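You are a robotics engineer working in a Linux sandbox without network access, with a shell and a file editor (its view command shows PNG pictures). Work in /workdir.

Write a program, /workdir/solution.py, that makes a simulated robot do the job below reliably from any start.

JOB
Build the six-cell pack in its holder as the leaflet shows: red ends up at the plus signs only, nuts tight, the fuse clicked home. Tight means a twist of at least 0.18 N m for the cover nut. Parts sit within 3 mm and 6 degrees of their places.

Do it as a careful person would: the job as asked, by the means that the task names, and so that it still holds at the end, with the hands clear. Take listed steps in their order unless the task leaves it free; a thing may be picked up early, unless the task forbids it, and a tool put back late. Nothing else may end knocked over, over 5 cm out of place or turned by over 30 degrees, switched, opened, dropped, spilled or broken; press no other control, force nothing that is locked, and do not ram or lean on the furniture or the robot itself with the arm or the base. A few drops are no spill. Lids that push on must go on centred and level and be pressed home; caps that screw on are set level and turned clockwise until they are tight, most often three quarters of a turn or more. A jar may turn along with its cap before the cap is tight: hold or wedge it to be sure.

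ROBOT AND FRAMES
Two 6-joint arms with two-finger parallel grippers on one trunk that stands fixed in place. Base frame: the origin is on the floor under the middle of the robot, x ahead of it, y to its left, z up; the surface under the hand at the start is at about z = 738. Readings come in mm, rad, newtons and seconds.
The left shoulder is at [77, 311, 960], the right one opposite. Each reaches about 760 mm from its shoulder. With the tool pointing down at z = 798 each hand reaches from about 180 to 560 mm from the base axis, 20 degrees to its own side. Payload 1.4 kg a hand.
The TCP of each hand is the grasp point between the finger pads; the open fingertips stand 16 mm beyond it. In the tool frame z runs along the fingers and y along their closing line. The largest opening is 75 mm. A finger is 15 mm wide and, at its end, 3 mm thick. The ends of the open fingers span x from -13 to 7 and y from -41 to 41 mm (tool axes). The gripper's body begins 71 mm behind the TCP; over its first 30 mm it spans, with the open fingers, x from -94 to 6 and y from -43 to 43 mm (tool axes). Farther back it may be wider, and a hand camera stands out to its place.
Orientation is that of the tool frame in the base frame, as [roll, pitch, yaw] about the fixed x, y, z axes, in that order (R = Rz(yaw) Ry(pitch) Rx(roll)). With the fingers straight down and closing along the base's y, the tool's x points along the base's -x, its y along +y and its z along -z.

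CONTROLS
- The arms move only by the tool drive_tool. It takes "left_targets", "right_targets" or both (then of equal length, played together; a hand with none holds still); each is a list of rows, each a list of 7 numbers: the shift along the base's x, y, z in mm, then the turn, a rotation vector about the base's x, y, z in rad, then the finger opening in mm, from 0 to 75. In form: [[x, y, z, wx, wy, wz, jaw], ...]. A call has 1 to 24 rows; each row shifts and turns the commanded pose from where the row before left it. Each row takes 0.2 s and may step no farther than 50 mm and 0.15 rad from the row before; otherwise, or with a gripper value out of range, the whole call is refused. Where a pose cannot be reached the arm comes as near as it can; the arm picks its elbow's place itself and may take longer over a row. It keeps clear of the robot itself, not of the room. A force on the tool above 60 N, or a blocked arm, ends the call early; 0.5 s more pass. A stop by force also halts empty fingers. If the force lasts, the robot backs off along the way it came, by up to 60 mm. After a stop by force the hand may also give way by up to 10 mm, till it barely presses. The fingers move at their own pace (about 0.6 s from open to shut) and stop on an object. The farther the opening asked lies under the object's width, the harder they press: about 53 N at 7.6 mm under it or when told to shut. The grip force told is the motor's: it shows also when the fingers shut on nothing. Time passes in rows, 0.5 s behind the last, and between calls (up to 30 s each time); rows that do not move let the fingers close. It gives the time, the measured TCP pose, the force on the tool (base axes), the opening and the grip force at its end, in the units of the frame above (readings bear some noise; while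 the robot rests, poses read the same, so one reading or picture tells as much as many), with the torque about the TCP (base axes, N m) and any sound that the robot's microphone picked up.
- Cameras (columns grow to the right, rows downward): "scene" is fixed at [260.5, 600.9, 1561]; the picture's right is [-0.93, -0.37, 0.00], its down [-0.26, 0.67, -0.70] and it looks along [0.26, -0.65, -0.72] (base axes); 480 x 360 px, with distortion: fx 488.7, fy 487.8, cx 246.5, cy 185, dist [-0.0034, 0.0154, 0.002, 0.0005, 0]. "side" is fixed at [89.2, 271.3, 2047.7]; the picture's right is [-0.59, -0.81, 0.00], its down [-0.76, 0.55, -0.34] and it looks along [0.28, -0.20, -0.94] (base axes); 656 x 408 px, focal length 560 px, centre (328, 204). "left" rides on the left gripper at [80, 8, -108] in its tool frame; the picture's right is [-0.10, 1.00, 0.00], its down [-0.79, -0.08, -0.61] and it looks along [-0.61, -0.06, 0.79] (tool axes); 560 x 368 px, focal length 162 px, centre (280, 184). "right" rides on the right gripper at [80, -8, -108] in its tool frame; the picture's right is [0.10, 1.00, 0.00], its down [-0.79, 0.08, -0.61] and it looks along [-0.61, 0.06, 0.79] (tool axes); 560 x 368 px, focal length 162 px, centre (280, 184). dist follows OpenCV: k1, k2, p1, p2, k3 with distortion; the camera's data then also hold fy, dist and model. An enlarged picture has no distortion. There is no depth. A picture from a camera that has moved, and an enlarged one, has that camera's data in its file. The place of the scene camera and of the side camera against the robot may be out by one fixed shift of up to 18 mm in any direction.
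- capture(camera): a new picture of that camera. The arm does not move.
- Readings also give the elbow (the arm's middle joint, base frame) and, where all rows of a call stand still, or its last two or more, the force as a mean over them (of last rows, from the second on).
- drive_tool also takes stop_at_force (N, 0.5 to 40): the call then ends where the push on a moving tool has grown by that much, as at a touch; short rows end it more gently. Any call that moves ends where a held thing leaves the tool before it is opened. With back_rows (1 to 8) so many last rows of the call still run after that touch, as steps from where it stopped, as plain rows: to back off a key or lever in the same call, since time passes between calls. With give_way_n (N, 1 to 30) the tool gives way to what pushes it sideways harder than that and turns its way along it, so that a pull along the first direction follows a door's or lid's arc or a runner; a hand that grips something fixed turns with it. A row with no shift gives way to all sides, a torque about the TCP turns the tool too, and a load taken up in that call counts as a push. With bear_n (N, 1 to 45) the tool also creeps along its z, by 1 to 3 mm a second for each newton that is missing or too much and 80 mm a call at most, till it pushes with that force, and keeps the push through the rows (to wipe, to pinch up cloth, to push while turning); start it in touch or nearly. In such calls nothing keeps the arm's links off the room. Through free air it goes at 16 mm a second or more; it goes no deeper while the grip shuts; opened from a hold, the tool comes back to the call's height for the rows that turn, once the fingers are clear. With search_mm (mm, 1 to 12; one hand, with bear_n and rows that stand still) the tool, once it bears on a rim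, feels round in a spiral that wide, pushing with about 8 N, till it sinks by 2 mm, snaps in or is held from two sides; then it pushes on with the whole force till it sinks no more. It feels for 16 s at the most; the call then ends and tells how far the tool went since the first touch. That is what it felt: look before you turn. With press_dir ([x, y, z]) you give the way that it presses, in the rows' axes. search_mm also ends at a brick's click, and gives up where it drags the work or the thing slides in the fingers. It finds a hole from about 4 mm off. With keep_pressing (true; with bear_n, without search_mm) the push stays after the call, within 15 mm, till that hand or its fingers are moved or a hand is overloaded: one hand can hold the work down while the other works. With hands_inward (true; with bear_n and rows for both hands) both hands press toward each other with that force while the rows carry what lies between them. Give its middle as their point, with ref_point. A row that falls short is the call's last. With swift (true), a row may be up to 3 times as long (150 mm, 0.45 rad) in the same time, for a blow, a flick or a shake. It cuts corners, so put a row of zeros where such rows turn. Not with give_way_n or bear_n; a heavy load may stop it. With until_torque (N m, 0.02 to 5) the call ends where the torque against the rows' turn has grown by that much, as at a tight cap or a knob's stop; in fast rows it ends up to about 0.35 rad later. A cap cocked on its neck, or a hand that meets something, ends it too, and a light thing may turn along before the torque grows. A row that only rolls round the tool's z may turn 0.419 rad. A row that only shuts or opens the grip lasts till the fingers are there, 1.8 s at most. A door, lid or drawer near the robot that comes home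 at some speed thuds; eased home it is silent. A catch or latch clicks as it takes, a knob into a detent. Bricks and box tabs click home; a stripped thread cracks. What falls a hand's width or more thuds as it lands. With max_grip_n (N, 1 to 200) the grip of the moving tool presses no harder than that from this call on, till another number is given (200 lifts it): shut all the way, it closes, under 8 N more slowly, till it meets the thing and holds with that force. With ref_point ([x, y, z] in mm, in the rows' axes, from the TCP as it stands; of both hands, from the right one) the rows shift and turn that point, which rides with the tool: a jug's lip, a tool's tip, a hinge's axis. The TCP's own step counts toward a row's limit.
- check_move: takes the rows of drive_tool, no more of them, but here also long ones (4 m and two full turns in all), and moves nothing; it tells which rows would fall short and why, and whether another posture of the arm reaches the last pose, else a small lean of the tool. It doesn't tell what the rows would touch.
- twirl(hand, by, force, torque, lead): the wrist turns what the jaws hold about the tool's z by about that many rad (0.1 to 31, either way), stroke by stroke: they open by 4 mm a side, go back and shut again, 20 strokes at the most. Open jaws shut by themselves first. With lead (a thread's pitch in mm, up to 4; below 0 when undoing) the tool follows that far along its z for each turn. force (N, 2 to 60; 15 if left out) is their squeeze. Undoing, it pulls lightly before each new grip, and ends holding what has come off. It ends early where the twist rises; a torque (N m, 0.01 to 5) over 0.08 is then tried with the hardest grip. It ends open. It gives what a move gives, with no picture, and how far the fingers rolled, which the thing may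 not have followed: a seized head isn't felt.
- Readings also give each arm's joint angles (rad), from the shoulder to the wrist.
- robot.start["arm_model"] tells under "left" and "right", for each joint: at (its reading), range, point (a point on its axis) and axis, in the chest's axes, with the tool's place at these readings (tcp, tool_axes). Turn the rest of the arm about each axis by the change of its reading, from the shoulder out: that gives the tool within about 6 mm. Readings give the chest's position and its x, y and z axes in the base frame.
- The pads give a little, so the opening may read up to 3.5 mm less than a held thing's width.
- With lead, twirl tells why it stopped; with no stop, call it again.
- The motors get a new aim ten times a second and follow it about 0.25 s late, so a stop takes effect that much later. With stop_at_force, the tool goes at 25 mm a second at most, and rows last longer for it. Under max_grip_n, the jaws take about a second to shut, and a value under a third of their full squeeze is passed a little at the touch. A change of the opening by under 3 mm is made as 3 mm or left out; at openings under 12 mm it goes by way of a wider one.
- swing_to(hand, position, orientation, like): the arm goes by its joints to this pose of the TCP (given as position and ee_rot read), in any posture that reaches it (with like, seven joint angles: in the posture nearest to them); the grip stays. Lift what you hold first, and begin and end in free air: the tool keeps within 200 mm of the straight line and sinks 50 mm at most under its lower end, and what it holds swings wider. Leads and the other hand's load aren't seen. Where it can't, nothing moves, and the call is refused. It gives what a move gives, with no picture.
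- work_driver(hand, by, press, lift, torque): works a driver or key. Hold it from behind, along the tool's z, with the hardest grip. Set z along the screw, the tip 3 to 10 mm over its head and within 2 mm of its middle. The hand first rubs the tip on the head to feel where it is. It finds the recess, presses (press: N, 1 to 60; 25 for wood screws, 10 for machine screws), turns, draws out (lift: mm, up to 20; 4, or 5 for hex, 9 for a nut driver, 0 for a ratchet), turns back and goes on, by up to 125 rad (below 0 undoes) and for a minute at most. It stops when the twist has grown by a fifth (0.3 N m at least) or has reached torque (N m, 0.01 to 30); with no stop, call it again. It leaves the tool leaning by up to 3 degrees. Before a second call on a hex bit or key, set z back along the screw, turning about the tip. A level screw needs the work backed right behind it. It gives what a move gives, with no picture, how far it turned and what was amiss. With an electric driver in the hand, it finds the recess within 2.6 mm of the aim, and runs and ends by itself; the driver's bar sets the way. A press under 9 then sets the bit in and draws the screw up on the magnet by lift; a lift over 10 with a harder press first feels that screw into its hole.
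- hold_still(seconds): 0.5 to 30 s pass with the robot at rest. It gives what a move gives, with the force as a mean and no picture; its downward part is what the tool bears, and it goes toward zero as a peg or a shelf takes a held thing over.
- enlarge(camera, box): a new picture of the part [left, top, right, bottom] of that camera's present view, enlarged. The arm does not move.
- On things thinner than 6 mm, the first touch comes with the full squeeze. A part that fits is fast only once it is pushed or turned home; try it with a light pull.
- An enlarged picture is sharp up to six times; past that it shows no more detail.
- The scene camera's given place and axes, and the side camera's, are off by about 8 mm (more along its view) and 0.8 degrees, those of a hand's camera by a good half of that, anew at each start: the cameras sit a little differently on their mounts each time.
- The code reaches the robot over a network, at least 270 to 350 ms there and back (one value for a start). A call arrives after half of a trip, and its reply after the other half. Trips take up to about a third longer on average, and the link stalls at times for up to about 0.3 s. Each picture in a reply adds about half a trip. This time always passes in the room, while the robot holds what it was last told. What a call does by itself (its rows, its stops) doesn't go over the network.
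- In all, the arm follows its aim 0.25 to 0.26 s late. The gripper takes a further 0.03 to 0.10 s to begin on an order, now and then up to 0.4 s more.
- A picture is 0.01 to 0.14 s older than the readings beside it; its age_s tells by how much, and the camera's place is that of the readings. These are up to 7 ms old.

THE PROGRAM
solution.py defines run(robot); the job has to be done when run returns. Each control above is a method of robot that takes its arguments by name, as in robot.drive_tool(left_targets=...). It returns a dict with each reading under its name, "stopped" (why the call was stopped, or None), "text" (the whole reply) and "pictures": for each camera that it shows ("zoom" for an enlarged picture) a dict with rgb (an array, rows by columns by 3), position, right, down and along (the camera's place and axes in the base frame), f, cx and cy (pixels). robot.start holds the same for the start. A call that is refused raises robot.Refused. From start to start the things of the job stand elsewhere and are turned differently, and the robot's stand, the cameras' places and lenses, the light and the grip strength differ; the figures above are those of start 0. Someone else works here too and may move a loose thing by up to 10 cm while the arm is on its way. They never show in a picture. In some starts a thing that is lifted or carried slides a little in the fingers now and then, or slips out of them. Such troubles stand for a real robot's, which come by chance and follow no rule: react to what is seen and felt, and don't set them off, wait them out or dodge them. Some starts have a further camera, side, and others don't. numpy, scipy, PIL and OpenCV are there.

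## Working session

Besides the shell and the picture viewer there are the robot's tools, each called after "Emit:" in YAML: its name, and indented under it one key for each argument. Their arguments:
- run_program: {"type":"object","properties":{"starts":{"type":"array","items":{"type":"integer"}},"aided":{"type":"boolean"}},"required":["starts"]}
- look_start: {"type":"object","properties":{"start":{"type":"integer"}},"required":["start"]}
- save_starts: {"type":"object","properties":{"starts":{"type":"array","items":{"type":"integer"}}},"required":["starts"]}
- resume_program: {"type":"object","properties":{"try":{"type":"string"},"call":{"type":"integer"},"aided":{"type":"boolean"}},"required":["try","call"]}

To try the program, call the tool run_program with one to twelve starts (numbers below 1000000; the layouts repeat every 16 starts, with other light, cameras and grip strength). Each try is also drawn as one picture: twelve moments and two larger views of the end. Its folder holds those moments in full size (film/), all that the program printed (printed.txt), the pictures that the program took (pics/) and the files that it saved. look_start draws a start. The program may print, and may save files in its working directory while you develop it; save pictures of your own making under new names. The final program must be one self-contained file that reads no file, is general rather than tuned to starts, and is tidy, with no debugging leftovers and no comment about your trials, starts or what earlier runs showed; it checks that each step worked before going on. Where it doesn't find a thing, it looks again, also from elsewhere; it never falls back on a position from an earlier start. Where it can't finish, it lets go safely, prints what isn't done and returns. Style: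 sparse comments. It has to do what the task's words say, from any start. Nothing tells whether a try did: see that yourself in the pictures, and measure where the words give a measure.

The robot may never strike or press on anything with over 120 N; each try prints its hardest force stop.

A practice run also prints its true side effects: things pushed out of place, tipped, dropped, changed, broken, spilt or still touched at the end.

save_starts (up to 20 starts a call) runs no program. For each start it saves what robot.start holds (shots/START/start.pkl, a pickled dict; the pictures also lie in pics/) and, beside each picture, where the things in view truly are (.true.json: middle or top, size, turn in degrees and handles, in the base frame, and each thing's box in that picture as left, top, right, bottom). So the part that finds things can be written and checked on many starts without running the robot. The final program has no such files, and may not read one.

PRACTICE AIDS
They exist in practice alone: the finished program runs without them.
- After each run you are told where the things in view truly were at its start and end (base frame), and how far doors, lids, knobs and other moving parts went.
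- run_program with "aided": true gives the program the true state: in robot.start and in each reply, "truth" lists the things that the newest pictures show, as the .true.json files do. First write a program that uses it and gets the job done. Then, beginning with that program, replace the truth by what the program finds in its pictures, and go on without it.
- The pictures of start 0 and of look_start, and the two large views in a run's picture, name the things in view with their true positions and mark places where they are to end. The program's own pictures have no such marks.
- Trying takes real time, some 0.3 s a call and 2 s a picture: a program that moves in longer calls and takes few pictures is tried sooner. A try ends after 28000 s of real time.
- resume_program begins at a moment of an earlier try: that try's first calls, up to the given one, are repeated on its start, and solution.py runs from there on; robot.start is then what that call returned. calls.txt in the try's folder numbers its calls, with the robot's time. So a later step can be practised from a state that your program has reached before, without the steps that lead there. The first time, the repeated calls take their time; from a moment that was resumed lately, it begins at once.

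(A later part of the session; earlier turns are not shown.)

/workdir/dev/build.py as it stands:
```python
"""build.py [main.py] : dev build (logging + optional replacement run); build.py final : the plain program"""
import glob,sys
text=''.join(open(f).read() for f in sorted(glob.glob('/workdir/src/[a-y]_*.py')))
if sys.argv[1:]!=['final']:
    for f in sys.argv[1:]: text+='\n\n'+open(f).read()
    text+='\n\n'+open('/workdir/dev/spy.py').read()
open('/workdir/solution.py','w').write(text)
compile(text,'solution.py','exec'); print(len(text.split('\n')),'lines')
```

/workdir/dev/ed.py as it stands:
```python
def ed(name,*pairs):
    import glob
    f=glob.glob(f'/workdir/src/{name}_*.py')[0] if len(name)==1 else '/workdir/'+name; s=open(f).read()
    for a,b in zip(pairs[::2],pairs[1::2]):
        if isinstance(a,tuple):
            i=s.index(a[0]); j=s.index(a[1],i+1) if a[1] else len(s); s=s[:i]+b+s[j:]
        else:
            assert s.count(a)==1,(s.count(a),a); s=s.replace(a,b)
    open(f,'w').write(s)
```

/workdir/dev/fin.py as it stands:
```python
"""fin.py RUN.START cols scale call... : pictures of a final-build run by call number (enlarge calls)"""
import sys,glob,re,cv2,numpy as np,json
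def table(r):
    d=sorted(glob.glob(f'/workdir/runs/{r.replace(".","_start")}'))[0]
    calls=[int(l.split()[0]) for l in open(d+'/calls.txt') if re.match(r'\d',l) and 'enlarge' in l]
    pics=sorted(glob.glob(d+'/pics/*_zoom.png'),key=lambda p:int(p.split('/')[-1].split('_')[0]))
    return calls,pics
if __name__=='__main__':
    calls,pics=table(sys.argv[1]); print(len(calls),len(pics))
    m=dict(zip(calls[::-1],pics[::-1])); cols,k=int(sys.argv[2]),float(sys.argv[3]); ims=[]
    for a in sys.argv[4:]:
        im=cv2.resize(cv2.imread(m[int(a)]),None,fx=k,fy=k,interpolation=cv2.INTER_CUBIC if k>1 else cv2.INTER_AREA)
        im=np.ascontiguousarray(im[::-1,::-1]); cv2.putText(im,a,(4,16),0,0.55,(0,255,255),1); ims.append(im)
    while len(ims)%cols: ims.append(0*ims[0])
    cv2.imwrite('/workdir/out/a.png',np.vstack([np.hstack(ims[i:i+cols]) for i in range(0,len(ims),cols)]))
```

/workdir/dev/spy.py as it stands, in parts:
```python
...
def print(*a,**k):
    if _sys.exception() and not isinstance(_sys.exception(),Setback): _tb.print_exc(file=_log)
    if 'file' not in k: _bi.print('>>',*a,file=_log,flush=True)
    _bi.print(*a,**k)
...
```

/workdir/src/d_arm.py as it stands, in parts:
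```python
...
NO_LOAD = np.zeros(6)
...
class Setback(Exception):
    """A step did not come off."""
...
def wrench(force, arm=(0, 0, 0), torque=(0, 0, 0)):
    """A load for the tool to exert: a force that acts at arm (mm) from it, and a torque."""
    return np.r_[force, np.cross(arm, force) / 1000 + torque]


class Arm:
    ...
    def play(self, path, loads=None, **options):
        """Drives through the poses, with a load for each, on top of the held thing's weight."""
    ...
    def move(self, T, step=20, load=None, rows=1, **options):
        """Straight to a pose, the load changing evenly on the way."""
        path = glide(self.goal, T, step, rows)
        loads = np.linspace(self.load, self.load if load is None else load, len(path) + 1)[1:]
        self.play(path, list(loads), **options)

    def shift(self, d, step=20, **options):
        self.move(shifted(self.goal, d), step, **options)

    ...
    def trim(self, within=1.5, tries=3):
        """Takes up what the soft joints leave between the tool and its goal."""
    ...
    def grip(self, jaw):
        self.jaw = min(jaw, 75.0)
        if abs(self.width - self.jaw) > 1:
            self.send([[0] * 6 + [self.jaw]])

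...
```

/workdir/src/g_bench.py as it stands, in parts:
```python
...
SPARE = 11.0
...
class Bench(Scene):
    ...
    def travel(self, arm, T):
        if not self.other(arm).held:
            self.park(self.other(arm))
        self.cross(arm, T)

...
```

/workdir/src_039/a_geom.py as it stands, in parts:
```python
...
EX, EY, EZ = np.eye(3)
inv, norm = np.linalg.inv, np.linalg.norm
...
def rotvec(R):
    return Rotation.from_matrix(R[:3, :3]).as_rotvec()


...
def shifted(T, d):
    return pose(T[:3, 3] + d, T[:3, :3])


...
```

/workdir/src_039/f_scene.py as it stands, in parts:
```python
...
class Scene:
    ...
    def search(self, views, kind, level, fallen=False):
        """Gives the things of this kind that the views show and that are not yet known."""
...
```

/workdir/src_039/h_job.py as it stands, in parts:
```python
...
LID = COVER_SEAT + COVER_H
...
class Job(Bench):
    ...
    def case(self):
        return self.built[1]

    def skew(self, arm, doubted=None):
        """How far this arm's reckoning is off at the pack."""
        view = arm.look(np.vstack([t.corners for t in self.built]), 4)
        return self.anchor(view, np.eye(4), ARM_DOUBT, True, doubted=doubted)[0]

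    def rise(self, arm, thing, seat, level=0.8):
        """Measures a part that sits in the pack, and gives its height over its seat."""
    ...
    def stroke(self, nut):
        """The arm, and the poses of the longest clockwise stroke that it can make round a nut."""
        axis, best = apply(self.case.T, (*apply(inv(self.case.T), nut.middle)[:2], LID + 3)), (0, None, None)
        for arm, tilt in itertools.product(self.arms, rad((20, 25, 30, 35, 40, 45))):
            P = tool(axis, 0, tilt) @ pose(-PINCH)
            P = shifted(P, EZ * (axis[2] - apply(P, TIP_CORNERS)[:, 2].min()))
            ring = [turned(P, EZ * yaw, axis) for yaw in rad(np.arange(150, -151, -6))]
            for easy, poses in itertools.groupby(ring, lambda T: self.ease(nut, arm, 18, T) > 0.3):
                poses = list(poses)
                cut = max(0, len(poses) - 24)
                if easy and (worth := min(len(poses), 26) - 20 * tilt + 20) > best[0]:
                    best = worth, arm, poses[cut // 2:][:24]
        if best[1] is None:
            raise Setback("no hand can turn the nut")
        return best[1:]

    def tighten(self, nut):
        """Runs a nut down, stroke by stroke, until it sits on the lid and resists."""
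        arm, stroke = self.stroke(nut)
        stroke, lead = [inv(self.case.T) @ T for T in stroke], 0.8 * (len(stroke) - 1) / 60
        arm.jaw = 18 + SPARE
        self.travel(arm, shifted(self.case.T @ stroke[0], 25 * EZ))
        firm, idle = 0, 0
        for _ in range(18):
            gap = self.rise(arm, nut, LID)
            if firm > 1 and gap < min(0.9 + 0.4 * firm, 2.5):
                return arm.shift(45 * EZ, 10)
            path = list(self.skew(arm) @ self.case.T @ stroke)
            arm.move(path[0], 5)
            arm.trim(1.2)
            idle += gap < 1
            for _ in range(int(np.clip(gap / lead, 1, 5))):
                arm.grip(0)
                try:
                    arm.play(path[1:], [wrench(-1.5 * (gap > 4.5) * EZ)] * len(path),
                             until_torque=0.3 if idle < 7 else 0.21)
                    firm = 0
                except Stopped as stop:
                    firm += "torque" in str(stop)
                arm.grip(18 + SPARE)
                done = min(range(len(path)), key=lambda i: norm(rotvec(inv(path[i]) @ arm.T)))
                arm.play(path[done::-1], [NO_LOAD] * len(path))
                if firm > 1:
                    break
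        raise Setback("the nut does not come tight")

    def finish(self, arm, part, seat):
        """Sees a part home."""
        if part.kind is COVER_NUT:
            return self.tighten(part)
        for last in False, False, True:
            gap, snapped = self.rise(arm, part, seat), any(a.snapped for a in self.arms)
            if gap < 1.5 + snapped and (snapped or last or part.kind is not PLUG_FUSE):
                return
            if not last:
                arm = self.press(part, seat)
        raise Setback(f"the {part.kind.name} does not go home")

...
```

View /workdir/out/a.png

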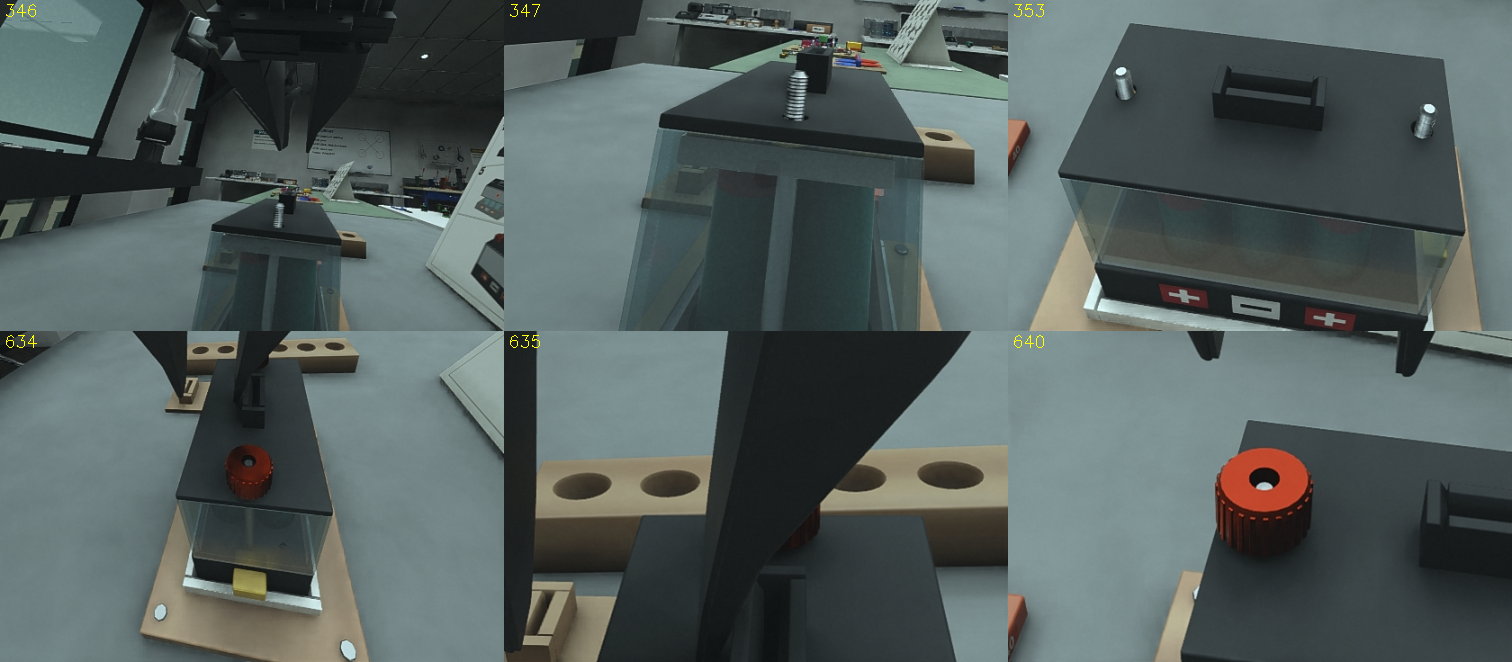

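Emit:
resume_program:
  try: "039_start107"
  call: 627
  aided: true

```text
start 107: the program ran to its end; ended at 1122 s after 1 calls; force stops 0; side effects: cp nut1 is still touched; picture: runs/050_start107/film.png
truly, at the start (base frame, mm): round cell middle [300.0, 87.0, 770.0], turned -2.0 degrees; round cell middle [516.0, 109.0, 776.0], turned 180.0 degrees; round cell middle [534.0, 211.0, 770.0], turned 4.0 degrees; round cell middle [588.0, 109.0, 776.0], turned 180.0 degrees; round cell middle [632.0, -38.0, 770.0], turned 175.0 degrees; round cell middle [624.0, 108.0, 776.0], turned 180.0 degrees; contact board middle [362.0, -155.0, 739.0], turned -56.0 degrees; pack cover middle [618.0, -136.0, 768.0], turned -96.0 degrees; cover nut middle [418.0, -256.0, 741.0], turned 55.0 degrees; cover nut middle [455.0, -352.0, 741.0], turned 65.0 degrees; plug-in fuse middle [541.0, 39.0, 739.0], turned 0.0 degrees; cell case middle [509.0, -101.0, 792.0], turned -93.0 degrees; fuse block middle [436.0, 32.0, 744.0], turned -93.0 degrees; video antenna middle [501.0, 724.0, 778.0], turned -93.0 degrees; cell block middle [534.0, 109.0, 748.0], turned 0.0 degrees
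truly, at the end (base frame, mm): round cell middle [523.0, -96.0, 783.0], turned -36.0 degrees; round cell middle [524.0, -72.0, 783.0], turned 176.0 degrees; round cell middle [499.0, -71.0, 783.0], turned 30.0 degrees; round cell middle [522.0, -121.0, 783.0], turned 143.0 degrees; round cell middle [497.0, -119.0, 783.0], turned 156.0 degrees; round cell middle [498.0, -95.0, 783.0], turned 145.0 degrees; contact board middle [511.0, -96.0, 822.0], turned -93.0 degrees; pack cover middle [511.0, -96.0, 807.0], turned -93.0 degrees; cover nut middle [508.0, -142.0, 834.0], turned 63.0 degrees; cover nut middle [513.0, -50.0, 836.0], turned 72.0 degrees; plug-in fuse middle [541.0, 39.0, 739.0], turned 0.0 degrees; cell case middle [510.0, -101.0, 792.0], turned -93.0 degrees; fuse block middle [436.0, 32.0, 744.0], turned -93.0 degrees; cell block middle [529.0, 110.0, 748.0], turned 0.0 degrees; leaflet middle [786.0, -154.0, 868.0], turned -100.0 degrees; video antenna middle [501.0, 724.0, 778.0], turned -93.0 degrees
```

```bash
cd /workdir; d=$(ls -d runs/* | tail -1); echo $d; grep -hv "^left_\|^chest" $d/log.txt; cat runs/03[3-8]_*/log.txt runs/047*/log.txt | grep NOTE | sed -E 's/NOTE [0-9]+ //; s/[0-9]+(\.[0-9]+)?/N/g; s/left|right/H/' | sort | uniq -c | sort -rn | cut -c1-300
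```

```text
runs/050_start107
time: 1121.3
right_position: [501.2, -57.2, 845.8]
right_ee_rot: [-3.087, 0.41, 2.571]
right_contact_force: [-5.1, -4.5, 0.1]
right_torque: [0.05, -0.04, 0.0]
right_width: 0.0
right_grip_force: 43.3
right_joint angles: [0.557, 0.976, 0.0, 0.913, 1.122, 1.963, 1.112]
right_elbow: [262.0, -174.1, 1108.1]
right joints allow a turn about the tool's z of: [0.873, -3.316]
[503.4 -57.2 849. ] y-36 t25 [503.4 -57.2 849. ] [-178.    24.5  144.5]
calls 481 real 1.74 cpu 1.32
    273    stopped in row N (H hand): the torque grew by the amount asked; the commanded pose is now the measured one
     63    heard: snap
     12    stopped in row N (H hand): the held thing left the tool; the commanded pose is now the measured one
      4    stopped in row N (H hand): the arm was blocked; the commanded pose is now the measured one
      4    heard: snap stopped in row N (H hand): the arm was blocked; the commanded pose is now the measured one
      2    heard: thud
      1    stopped in row N (H hand): the force on the tool passed its limit at N N (the readings are from after the stop); the commanded pose is now the measured one
      1    heard: snap stopped in row N (H hand): the force on the tool passed its limit at N N (the readings are from after the stop); the commanded pose is now the measured one
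      1    H hand out of reach, approached as far as the arm can: row N (row N: the arm would meet the other arm; short by N mm and N rad)
      1    H hand out of reach, approached as far as the arm can: row N (row N: the arm can't take that pose from this posture; short by N mm and N rad)
      1    H hand out of reach, approached as far as the arm can: row N (row N: joint N at its end (N is at the shoulder); short by N mm and N rad)
```

```bash
cd /workdir; python - <<'E'
import glob,re,numpy as np
R=[]
for d in sorted(glob.glob('/workdir/runs/03[3-8]_*')+glob.glob('/workdir/runs/047*')):
    cur={}
    for l in open(d+'/log.txt'):
        if l.startswith('STEP'): step=int(l.split()[1])
        if 'until_torque' in l:
            w=float(re.search(r' w([\d.]+)/',l)[1]); m=np.array(re.search(r'miss\[(.*?)\]',l)[1].split(),float); t=re.search(r' t(\d+) ',l)[1]
            cur.setdefault((step,t,l.split()[1]),[]).append((w,*m))
    for k,v in cur.items():
        v=np.array(v); R.append((v[:,0].min(),d[-11:],k,len(v),np.round(v[:,0].mean(),1),np.round(np.median(v[:,1:],axis=0),1)))
R.sort(key=lambda r:r[0]); print(len(R),np.percentile([r[0] for r in R],(0,5,25,50,75)))
for r in R[:12]: print(*r)
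E
python dev/fin.py 039.107 3 0.9 607 608 609 659 660 724
```

```text
133 [ 0.    9.24 15.6  15.6  15.8 ]
0.0 033_start16 (9, '35', 'r') 22 11.7 [ 0.  -1.2 -0.4]
0.0 033_start17 (8, '45', 'l') 20 15.4 [-1.9 -1.9  1.4]
0.0 034_start40 (9, '45', 'l') 27 15.4 [-0.3 -1.5 -0.5]
0.0 036_start32 (9, '46', 'r') 3 11.4 [-2.7 -0.1  4.4]
0.0 036_start46 (8, '45', 'l') 24 14.3 [ 7.3 -1.2 -1.2]
0.0 036_start47 (9, '40', 'l') 21 15.3 [ 0.7 -3.9  4.7]
0.0 038_start62 (9, '35', 'l') 20 15.6 [ 1.6 -2.8  3. ]
15.4 033_start19 (9, '25', 'l') 18 15.9 [ 0.4 -1.6 -2.8]
15.4 033_start24 (9, '45', 'l') 26 15.6 [-0.2 -0.4 -1.4]
15.5 033_start26 (9, '20', 'l') 18 16.4 [-1.  -2.4 -0.5]
15.5 034_start29 (8, '30', 'l') 18 15.7 [-0.6 -1.8 -0. ]
15.5 034_start29 (9, '20', 'l') 17 16.1 [-0.4 -1.3  0.4]
316 316
```

View /workdir/out/a.png

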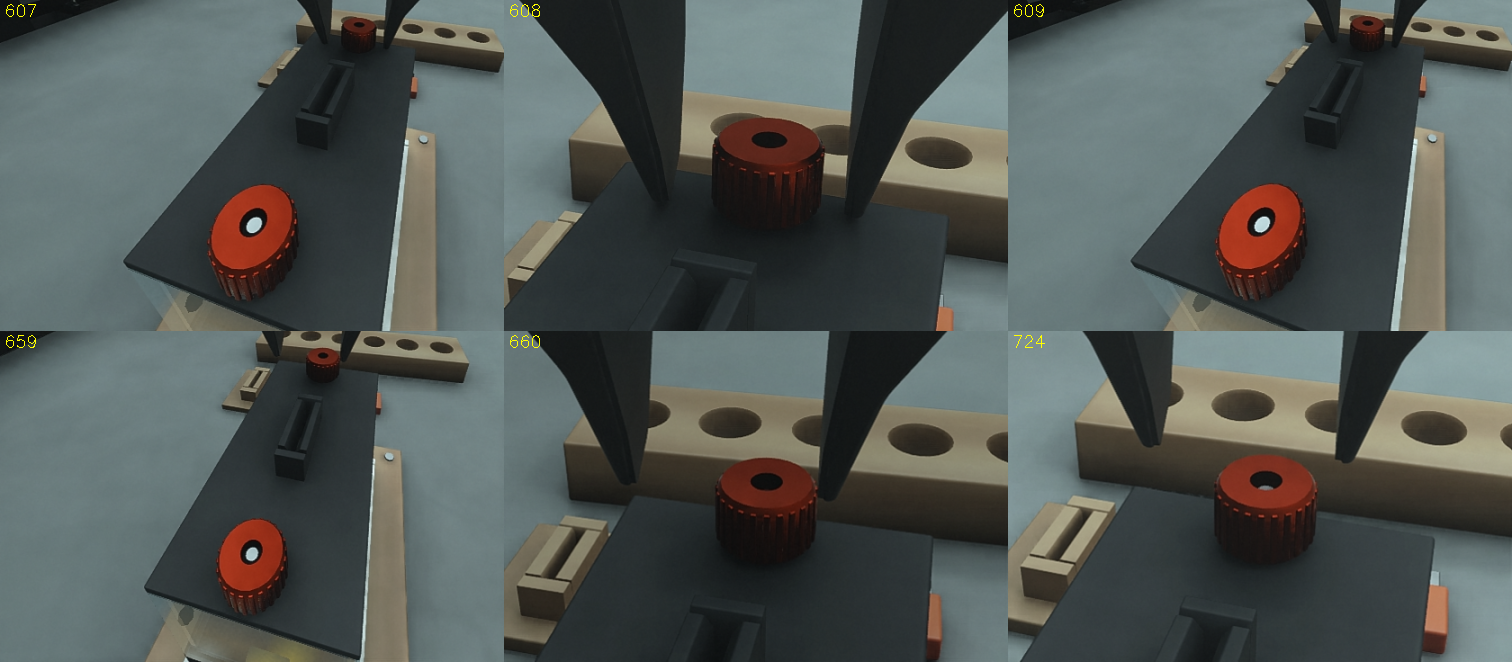

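```bash
cd /workdir && for r in 033_start16 033_start17 034_start40 036_start32 036_start46 036_start47 038_start62; do echo == $r; grep -v "^  @" runs/$r/log.txt | grep -m1 -B6 -A4 "w0.0/.*until_torque" | sed -E "s/tighten<finish //; s/'until_torque': //; s/ M\[[^]]*\]//; s/; the commanded.*//" | cut -c1-120; done
```

```text
== 033_start16
#731 r n21 [532.8 -33.7 854.1] y90 t35 miss[ -6.2 -10.9  -1.8] F[-12  -5   1] w29.4/0 
#732 r grip 0 F[ 2 -1  2] w12.2/53
#733 r n20 [527.5 -24.6 854.1] y-30 t35 miss[-8.6  4.4 -0.9] F[-7 -2  2] w12.2/53 {0.3}
#734 r grip 29 F[2 1 0] w29.1/0
#735 r n21 [532.8 -33.7 854.1] y90 t35 miss[ -7.  -11.5  -1.5] F[-9 -5  1] w29.1/0 
#736 r grip 0 F[-2 -2  0] w0.0/40
#737 r n20 [527.5 -24.6 854.1] y-30 t35 miss[ -1.3 -11.6  -1.5] F[-7 -8  0] w0.0/40 {0.3}
#738 r grip 29 F[ 1 -2  1] w11.5/0
#739 r n21 [532.8 -33.7 854.1] y90 t35 miss[ -6.8 -10.7  -1.7] F[-12  -6   2] w28.8/0 
#740 r grip 0 F[ 0 -1  0] w0.0/41
#741 r n20 [527.5 -24.6 854.1] y-30 t35 miss[ -1.5 -11.3  -1.4] F[-9 -9  0] w0.0/41 {0.3}
== 033_start17
#569 l grip 0 F[-3  3  1] w15.5/50
#570 l n18 [558.3  25.1 860.6] y-84 t45 miss[-2.1 -3.   7.7] F[-6  2 -1] w15.5/51 {0.3}
#571 l grip 29 F[1 0 0] w28.4/0
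#572 l n19 [552.5  15.2 860.6] y24 t45 miss[2.7 0.3 7.7] F[-8  7  0] w28.4/0 
#573 l grip 0 F[-2  2  0] w15.8/50
   NOTE 574 stopped in row 3 (left hand): the held thing left the tool
#574 l n18 [558.3  25.1 860.6] y-84 t45 miss[  0.4 -11.1  13.4] F[0 0 0] w0.0/39 {0.3}
#575 l grip 29 F[-1  0  0] w29.0/0
#576 l n4 [552.5  15.2 860.6] y24 t45 miss[-0.8  0.5 -0.1] F[-6  5 -1] w29.0/0 
#577 l grip 0 F[-2  1  1] w16.6/50
#578 l n18 [558.3  25.1 860.6] y-84 t45 miss[-1.7 -1.8  0.4] F[-8  2  0] w16.6/50 {0.3}
== 034_start40
#702 l n16 [583.7  28.1 858.9] y18 t45 miss[ 2.3 -1.6  8.8] F[-3  2  0] w28.6/0 
#703 l grip 0 F[-2  2  0] w15.3/58
#704 l n15 [588.3  37.  858.9] y-72 t45 miss[-0.5 -3.8  7.4] F[-9  2  0] w15.3/57 {0.3}
#705 l grip 29 F[-1  0  0] w29.4/0
#706 l n16 [583.7  28.1 858.9] y18 t45 miss[ 1.3 -1.   8.9] F[-7  5  0] w29.4/0 
#707 l grip 0 F[-1  2  0] w0.0/40
#708 l n15 [588.3  37.  858.9] y-72 t45 miss[ 2.3 -2.2  8.7] F[-11   3  -1] w0.0/40 {0.3}
#709 l grip 29 F[1 0 0] w29.1/0
#710 l n16 [583.7  28.1 858.9] y18 t45 miss[ 1.2 -2.3  8.7] F[-4  3  1] w29.1/0 
   RISE nut 1.34
#714 l n1 [582.7  27.3 859. ] y18 t45 miss[ 2.3 -1.9  8.1] F[-3  2  0] w29.1/0 
== 036_start32
#631 r trim<tighten n1 [533.3 -37.  852.9] y96 t46 miss[ 0.1 -1.5 -0.5] F[-2 -1 -1] w28.8/0 
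#632 r grip 0 F[-1  0  0] w17.1/53
#633 r n22 [526.9 -25.7 852.9] y-36 t46 miss[-3.4  0.7  4.4] F[-3 -4  0] w17.1/52 {0.3}
#634 r grip 29 F[-2 -2  1] w28.8/0
#635 r n23 [533.3 -37.  852.9] y96 t46 miss[-0.2 -0.8  4.8] F[-6 -1 -1] w28.8/0 
#636 r grip 0 F[0 0 2] w0.0/41
#637 r n22 [526.9 -25.7 852.9] y-36 t46 miss[-1.2 -7.   5.3] F[-7 -9 -2] w0.0/41 {0.3}
#638 r grip 29 F[-2  0  2] w28.8/0
#639 r n23 [533.3 -37.  852.9] y96 t46 miss[-0.4 -0.8  5.5] F[-10  -2   0] w29.1/0 
   RISE nut 0.15
#643 r n1 [535.  -33.1 851.8] y96 t45 miss[ 1.7 -1.3  5.2] F[-9 -2  0] w29.1/0 
== 036_start46
#458 l trim<tighten n1 [559.7   6.6 858.7] y24 t45 miss[ 4.2 -2.7  5.4] F[ 3 -4  1] w29.5/0 
#459 l grip 0 F[0 0 0] w16.8/55
#460 l n18 [565.3  16.6 858.7] y-84 t45 miss[ 4.5 -5.7  3.5] F[-8  3  0] w16.8/54 {0.3, 'load': -1.5}
#461 l grip 29 F[-9  2 -1] w28.8/1
#462 l n19 [559.7   6.6 858.7] y24 t45 miss[ 5.9 -0.5  8.7] F[-6  6 -2] w28.8/0 
#463 l grip 0 F[-9  9 -1] w0.0/42
#464 l n18 [565.3  16.6 858.7] y-84 t45 miss[14.7 -3.   9.9] F[-8  2 -1] w0.0/43 {0.3, 'load': -1.5}
#465 l grip 29 F[0 0 1] w28.8/0
#466 l n19 [559.7   6.6 858.7] y24 t45 miss[ 3.6 -2.1  9.2] F[-7  8 -1] w29.0/0 
#467 l grip 0 F[ 2 -2  0] w0.0/43
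#468 l n18 [565.3  16.6 858.7] y-84 t45 miss[13.3  6.8  4. ] F[ 9 -3  1] w0.0/42 {0.3, 'load': -1.5}
== 036_start47
#660 l grip 0 F[-3  4  0] w16.3/56
#661 l n20 [539.2  30.6 850.7] y-90 t40 miss[ 1.4 -0.4  4. ] F[-13   3   0] w16.3/55 {0.3}
#662 l grip 29 F[-4  1  1] w29.3/0
#663 l n21 [533.4  20.8 850.7] y30 t40 miss[ 2.7 -2.5  5.6] F[-7  8 -1] w29.3/0 
#664 l grip 0 F[-1  1  2] w16.6/54
   NOTE 665 stopped in row 10 (left hand): the held thing left the tool
#665 l n20 [539.2  30.6 850.7] y-90 t40 miss[ 2.4 -9.9  8.9] F[-1  0  0] w0.0/40 {0.3}
#666 l grip 29 F[-2  1 -1] w29.0/0
#667 l n11 [533.4  20.8 850.7] y30 t40 miss[-0.4  1.6  0.5] F[-7  5  0] w29.0/0 
   RISE nut 0.78
#671 l n1 [532.7  21.5 850.4] y30 t40 miss[0.4 1.  1.2] F[-1  1  0] w29.0/0 
== 038_start62
#609 l grip 0 F[ 1 -2  0] w16.1/55
#610 l n21 [554.8 105.4 858.4] y-84 t35 miss[ 2.2 -1.8  4.4] F[ 5 -1 -1] w16.1/55 {0.3}
#611 l grip 29 F[ 1 -1  1] w29.0/0
#612 l n22 [550.9  95.2 858.3] y42 t35 miss[ 2.5 -0.8  8.9] F[-9  6 -1] w29.0/0 
#613 l grip 0 F[-2  1  0] w15.2/56
   NOTE 614 stopped in row 7 (left hand): the held thing left the tool
#614 l n21 [554.8 105.4 858.4] y-84 t35 miss[ -2.1 -10.2  10.2] F[0 0 0] w0.0/42 {0.3}
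#615 l grip 29 F[-1 -1 -1] w29.0/0
#616 l n7 [550.9  95.2 858.3] y42 t35 miss[0.7 1.3 1.6] F[-7  6 -2] w29.0/0 
#617 l grip 0 F[-1  2  0] w17.2/55
#618 l n21 [554.8 105.4 858.4] y-84 t35 miss[ 3.7 -0.7  1.2] F[-4  1  0] w16.9/54 {0.3}
```

```bash
cd /workdir && cat > dev/ret.py <<'E'
"""ret.py RUN... : misses at the moment of each grip on a nut"""
import glob,re,sys,numpy as np
R={};W=[]
for d in sorted(sum((glob.glob(f'/workdir/runs/{r}_*') for r in sys.argv[1:]),[])):
    k=0
    for l in open(d+'/log.txt'):
        if 'RISE' in l: k=0
        if l[0]=='#' and 'miss[' in l: m=np.array(re.search(r'miss\[(.*?)\]',l)[1].split(),float)
        if re.search('(tighten<finish|turn<tighten) grip 0',l): R.setdefault(min(k,2),[]).append(m); k+=1
        if 'until_torque' in l: W.append(float(re.search(r' w([\d.]+)/',l)[1]))
for k,v in R.items():
    v=np.array(v); print(k,len(v),'xy',np.percentile(np.hypot(*v[:,:2].T),(50,90,99)).round(1),'z',np.percentile(v[:,2],(1,10,50,90,99)).round(1))
print('strokes',len(W),'lost',sum(w<14 for w in W))
E
python dev/ret.py 033 034 036 037 038 047
f(){ grep -v "^  @" runs/$1/log.txt | awk -v a=$2 -v b=$3 '/^#/{n=substr($1,2)+0} n>=a&&n<=b' | grep -v "grip" | sed -E "s/tighten<finish //; s/'until_torque': //; s/ M\[[^]]*\]//; s/; the commanded.*//; s/ F\[[^]]*\]//" | cut -c1-100; }; f 034_start40 690 730; echo; f 036_start46 450 460; echo; f 033_start16 716 731
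```

```text
0 601 xy [0.7 1.7 4.1] z [-2.6 -1.6 -0.2  1.1  5.4]
1 515 xy [1.4 3.  6.1] z [-2.8 -1.3  0.5  4.8  8.2]
2 1316 xy [1.4 3.1 6. ] z [-2.6 -1.4  0.5  4.8  8.1]
strokes 2432 lost 16
#690 l trim<tighten n1 [583.7  28.1 858.9] y18 t45 miss[ 1.8 -1.1  2.1] w28.6/0 
#692 l n15 [588.3  37.  858.9] y-72 t45 miss[ 0.1 -1.7  0.7] w15.6/57 {0.3}
#694 l n16 [583.7  28.1 858.9] y18 t45 miss[ 3.  -1.   8.6] w28.6/0 
#696 l n15 [588.3  37.  858.9] y-72 t45 miss[ 0.1 -4.3  7.4] w15.6/56 {0.3}
#698 l n16 [583.7  28.1 858.9] y18 t45 miss[ 1.2 -0.6  8.1] w28.6/0 
#700 l n15 [588.3  37.  858.9] y-72 t45 miss[-1.3 -4.3  6.4] w15.6/57 {0.3}
#702 l n16 [583.7  28.1 858.9] y18 t45 miss[ 2.3 -1.6  8.8] w28.6/0 
#704 l n15 [588.3  37.  858.9] y-72 t45 miss[-0.5 -3.8  7.4] w15.3/57 {0.3}
#706 l n16 [583.7  28.1 858.9] y18 t45 miss[ 1.3 -1.   8.9] w29.4/0 
#708 l n15 [588.3  37.  858.9] y-72 t45 miss[ 2.3 -2.2  8.7] w0.0/40 {0.3}
#710 l n16 [583.7  28.1 858.9] y18 t45 miss[ 1.2 -2.3  8.7] w29.1/0 
   RISE nut 1.34
#714 l n1 [582.7  27.3 859. ] y18 t45 miss[ 2.3 -1.9  8.1] w29.1/0 
#715 l trim<tighten n1 [582.7  27.3 859. ] y18 t45 miss[-0.6 -0.5 -0.8] w29.1/0 
#717 l n15 [587.3  36.2 859. ] y-72 t45 miss[ 0.4  0.5 -2.3] w16.4/57 {0.3}
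#719 l n16 [582.7  27.3 859. ] y18 t45 miss[-1.1  0.5  0.9] w29.4/0 
#721 l n15 [587.3  36.2 859. ] y-72 t45 miss[ 0.  -1.  -0.2] w16.1/57 {0.3}
#723 l n16 [582.7  27.3 859. ] y18 t45 miss[-0.2  1.  -0.4] w29.1/0 
#725 l n15 [587.3  36.2 859. ] y-72 t45 miss[ 0.  -1.2 -1.2] w16.1/57 {0.3}
#727 l n16 [582.7  27.3 859. ] y18 t45 miss[-0.3  1.1 -0.5] w29.1/0 
#729 l n15 [587.3  36.2 859. ] y-72 t45 miss[-0.5 -1.  -1.2] w16.1/57 {0.3}

#450 r cross<park n20 [ 250. -400.  950.] y-10 t-0 miss[0.4 0.2 0.8] w74.9/0 
#451 l cross<travel n13 [555.7   4.1 882. ] y24 t45 miss[ 0.9 -1.6 -3.2] w29.5/0 
   RISE nut 5.19
#455 l n5 [559.7   6.6 858.7] y24 t45 miss[ 1.3 -1.8  5.1] w29.5/0 
#456 l trim<tighten n1 [559.7   6.6 858.7] y24 t45 miss[ 0.1  0.5 -2.9] w29.5/0 
#457 l trim<tighten n1 [559.7   6.6 858.7] y24 t45 miss[ 2.9 -1.2  1.3] w29.5/0 
#458 l trim<tighten n1 [559.7   6.6 858.7] y24 t45 miss[ 4.2 -2.7  5.4] w29.5/0 
#460 l n18 [565.3  16.6 858.7] y-84 t45 miss[ 4.5 -5.7  3.5] w16.8/54 {0.3, 'load': -1.5}

#716 r n21 [533.2 -33.5 854.2] y90 t35 miss[-1.6 -0.3  0.1] w29.1/0 
#718 r n20 [527.9 -24.3 854.3] y-30 t35 miss[-0.1 -1.2  1.1] w17.0/53 {0.3, 'load': -1.5}
#720 r n21 [533.2 -33.5 854.2] y90 t35 miss[-1.9 -0.5 -0.1] w29.1/0 
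   RISE nut 3.89
#724 r n1 [532.8 -33.7 854.1] y90 t35 miss[-1.5 -0.3  0.1] w29.1/0 
#725 r trim<tighten n1 [532.8 -33.7 854.1] y90 t35 miss[-1.5 -0.4 -1.6] w29.1/0 
#726 r trim<tighten n1 [532.8 -33.7 854.1] y90 t35 miss[-2.3  0.3 -1.6] w29.1/0 
#727 r trim<tighten n1 [532.8 -33.7 854.1] y90 t35 miss[-1.7 -0.6 -1.8] w29.1/0 
#729 r n20 [527.5 -24.6 854.1] y-30 t35 miss[ 1.  -1.3 -1. ] w16.3/53 {0.3}
#731 r n21 [532.8 -33.7 854.1] y90 t35 miss[ -6.2 -10.9  -1.8] w29.4/0 
```

```bash
cd /workdir/dev && python - <<'E'
from ed import ed
ed('h','LID + 3)), (0, None, None)','LID + 3.5)), (0, None, None)',
('    def tighten(self','    def finish'),
'''    def turn(self, arm, path, push, torque):
        """One stroke and back. Gives whether the nut resisted, or None if the fingers lost it and are now above it."""
        resisted = None
        if norm((arm.goal - arm.T)[:2, 3]) < 8:
            arm.trim(2.5, 2)
            arm.grip(0)
        if 14 < arm.width < 20:
            try:
                arm.play(path[1:], [wrench(-push * EZ)] * len(path), until_torque=torque)
                resisted = False
            except Stopped as stop:
                resisted = "torque" in str(stop)
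        back = path[min(range(len(path)), key=lambda i: norm(rotvec(inv(path[i]) @ arm.T)))::-1]
        if not 14 < arm.width < 20:
            resisted, back = None, [shifted(T, 25 * EZ) for T in back]
            arm.move(back[0], 10, NO_LOAD)
        arm.grip(18 + SPARE)
        arm.play(back, [NO_LOAD] * len(back))
        return resisted

    def tighten(self, nut):
        """Runs a nut down, stroke by stroke, until it sits on the lid and resists."""
        arm, stroke = self.stroke(nut)
        stroke, lead = [inv(self.case.T) @ T for T in stroke], 0.8 * (len(stroke) - 1) / 60
        arm.jaw = 18 + SPARE
        self.travel(arm, shifted(self.case.T @ stroke[0], 25 * EZ))
        firm, idle = 0, 0
        for _ in range(20):
            gap = self.rise(arm, nut, LID)
            if firm > 1 and gap < min(0.9 + 0.4 * firm, 2.5):
                return arm.shift(45 * EZ, 10)
            path = list(self.skew(arm) @ shifted(self.case.T, EZ * max(0, gap - 1) / 2) @ stroke)
            arm.move(path[0], 5)
            idle += gap < 1
            for _ in range(int(np.clip(gap / lead, 1, 5))):
                resisted = self.turn(arm, path, 1.5 * (gap > 4.5), 0.3 if idle < 7 else 0.21)
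                firm = firm + 1 if resisted else 0
                if firm > 1 or resisted is None:
                    break
        raise Setback("the nut does not come tight")

''')
E
cd ..; awk 'length>120{print FILENAME": "FNR}' src/*.py
grep -h "NOTE.*torque" -A1 runs/03[6-8]_*/log.txt | grep -o " w[0-9.]*/" | sort | uniq -c | sort -k2 | tr '\n' ' '; grep -h "tighten<finish grip 0" runs/03[3-8]_*/log.txt | grep -o " w[0-9]*" | sort | uniq -c | tr '\n' ' '; echo "LEAFLET=LEAFLET[7:]; MOST=800" > exp/e28.py; python dev/build.py exp/e28.py
```

```text
      5  w15.5/      33  w15.6/       8  w15.7/       9  w15.8/       8  w15.9/       3  w16.0/       3  w16.1/       6  w16.3/       4  w16.4/      11  w16.5/       7  w16.6/       9  w16.7/      12  w16.8/       6  w16.9/       7  w17.0/       7  w17.1/       3  w17.2/      11  w0       1  w12       1  w13     645  w15    1371  w16     241  w17 1891 lines
```

```bash
cd /workdir && ls src exp dev && wc -l src/*.py solution.py
```

```text
dev:
__pycache__
agr.py
aim.py
aim2.py
allplan.py
arm0.py
armerr.py
bias.py
body.py
build.py
cal0.py
cal1.py
cal2.py
chain.py
cues.py
det.py
det2.py
ed.py
eng.py
feas.py
fin.py
fitboard.py
fitcase.py
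fitcover.py
fitfing.py
fitnut.py
fitparts.py
fric.py
fz.py
g.py
hyst.py
kin.py
kin0.py
layouts.pkl
layouts.py
lg.py
lib.py
m.py
many.py
mklay.py
mont.py
nuts.py
nutyaw.py
plan.py
plot.py
pr.sh
refit.py
regress.py
replay.py
ret.py
see.py
snap.py
spy.py
steps.py
tile.py
tr.py
tri0.py
vant.py
vant2.py
why.py
wrap.py

exp:
args.txt
common.py
e1.py
e10.py
e11.py
e12.py
e13.py
e14.py
e2.py
e20.py
e21.py
e22.py
e23.py
e24.py
e25.py
e26.py
e27.py
e28.py
e3.py
e4.py
e5.py
e6.py
e7.py
e8.py
e9.py
extra.txt
old_bench.py

src:
a_geom.py
b_vision.py
c_shapes.py
d_arm.py
e_plan.py
f_scene.py
g_bench.py
h_job.py
   131 src/a_geom.py
   330 src/b_vision.py
    67 src/c_shapes.py
   222 src/d_arm.py
   217 src/e_plan.py
   167 src/f_scene.py
   314 src/g_bench.py
   337 src/h_job.py
  1890 solution.py
  3675 total
```

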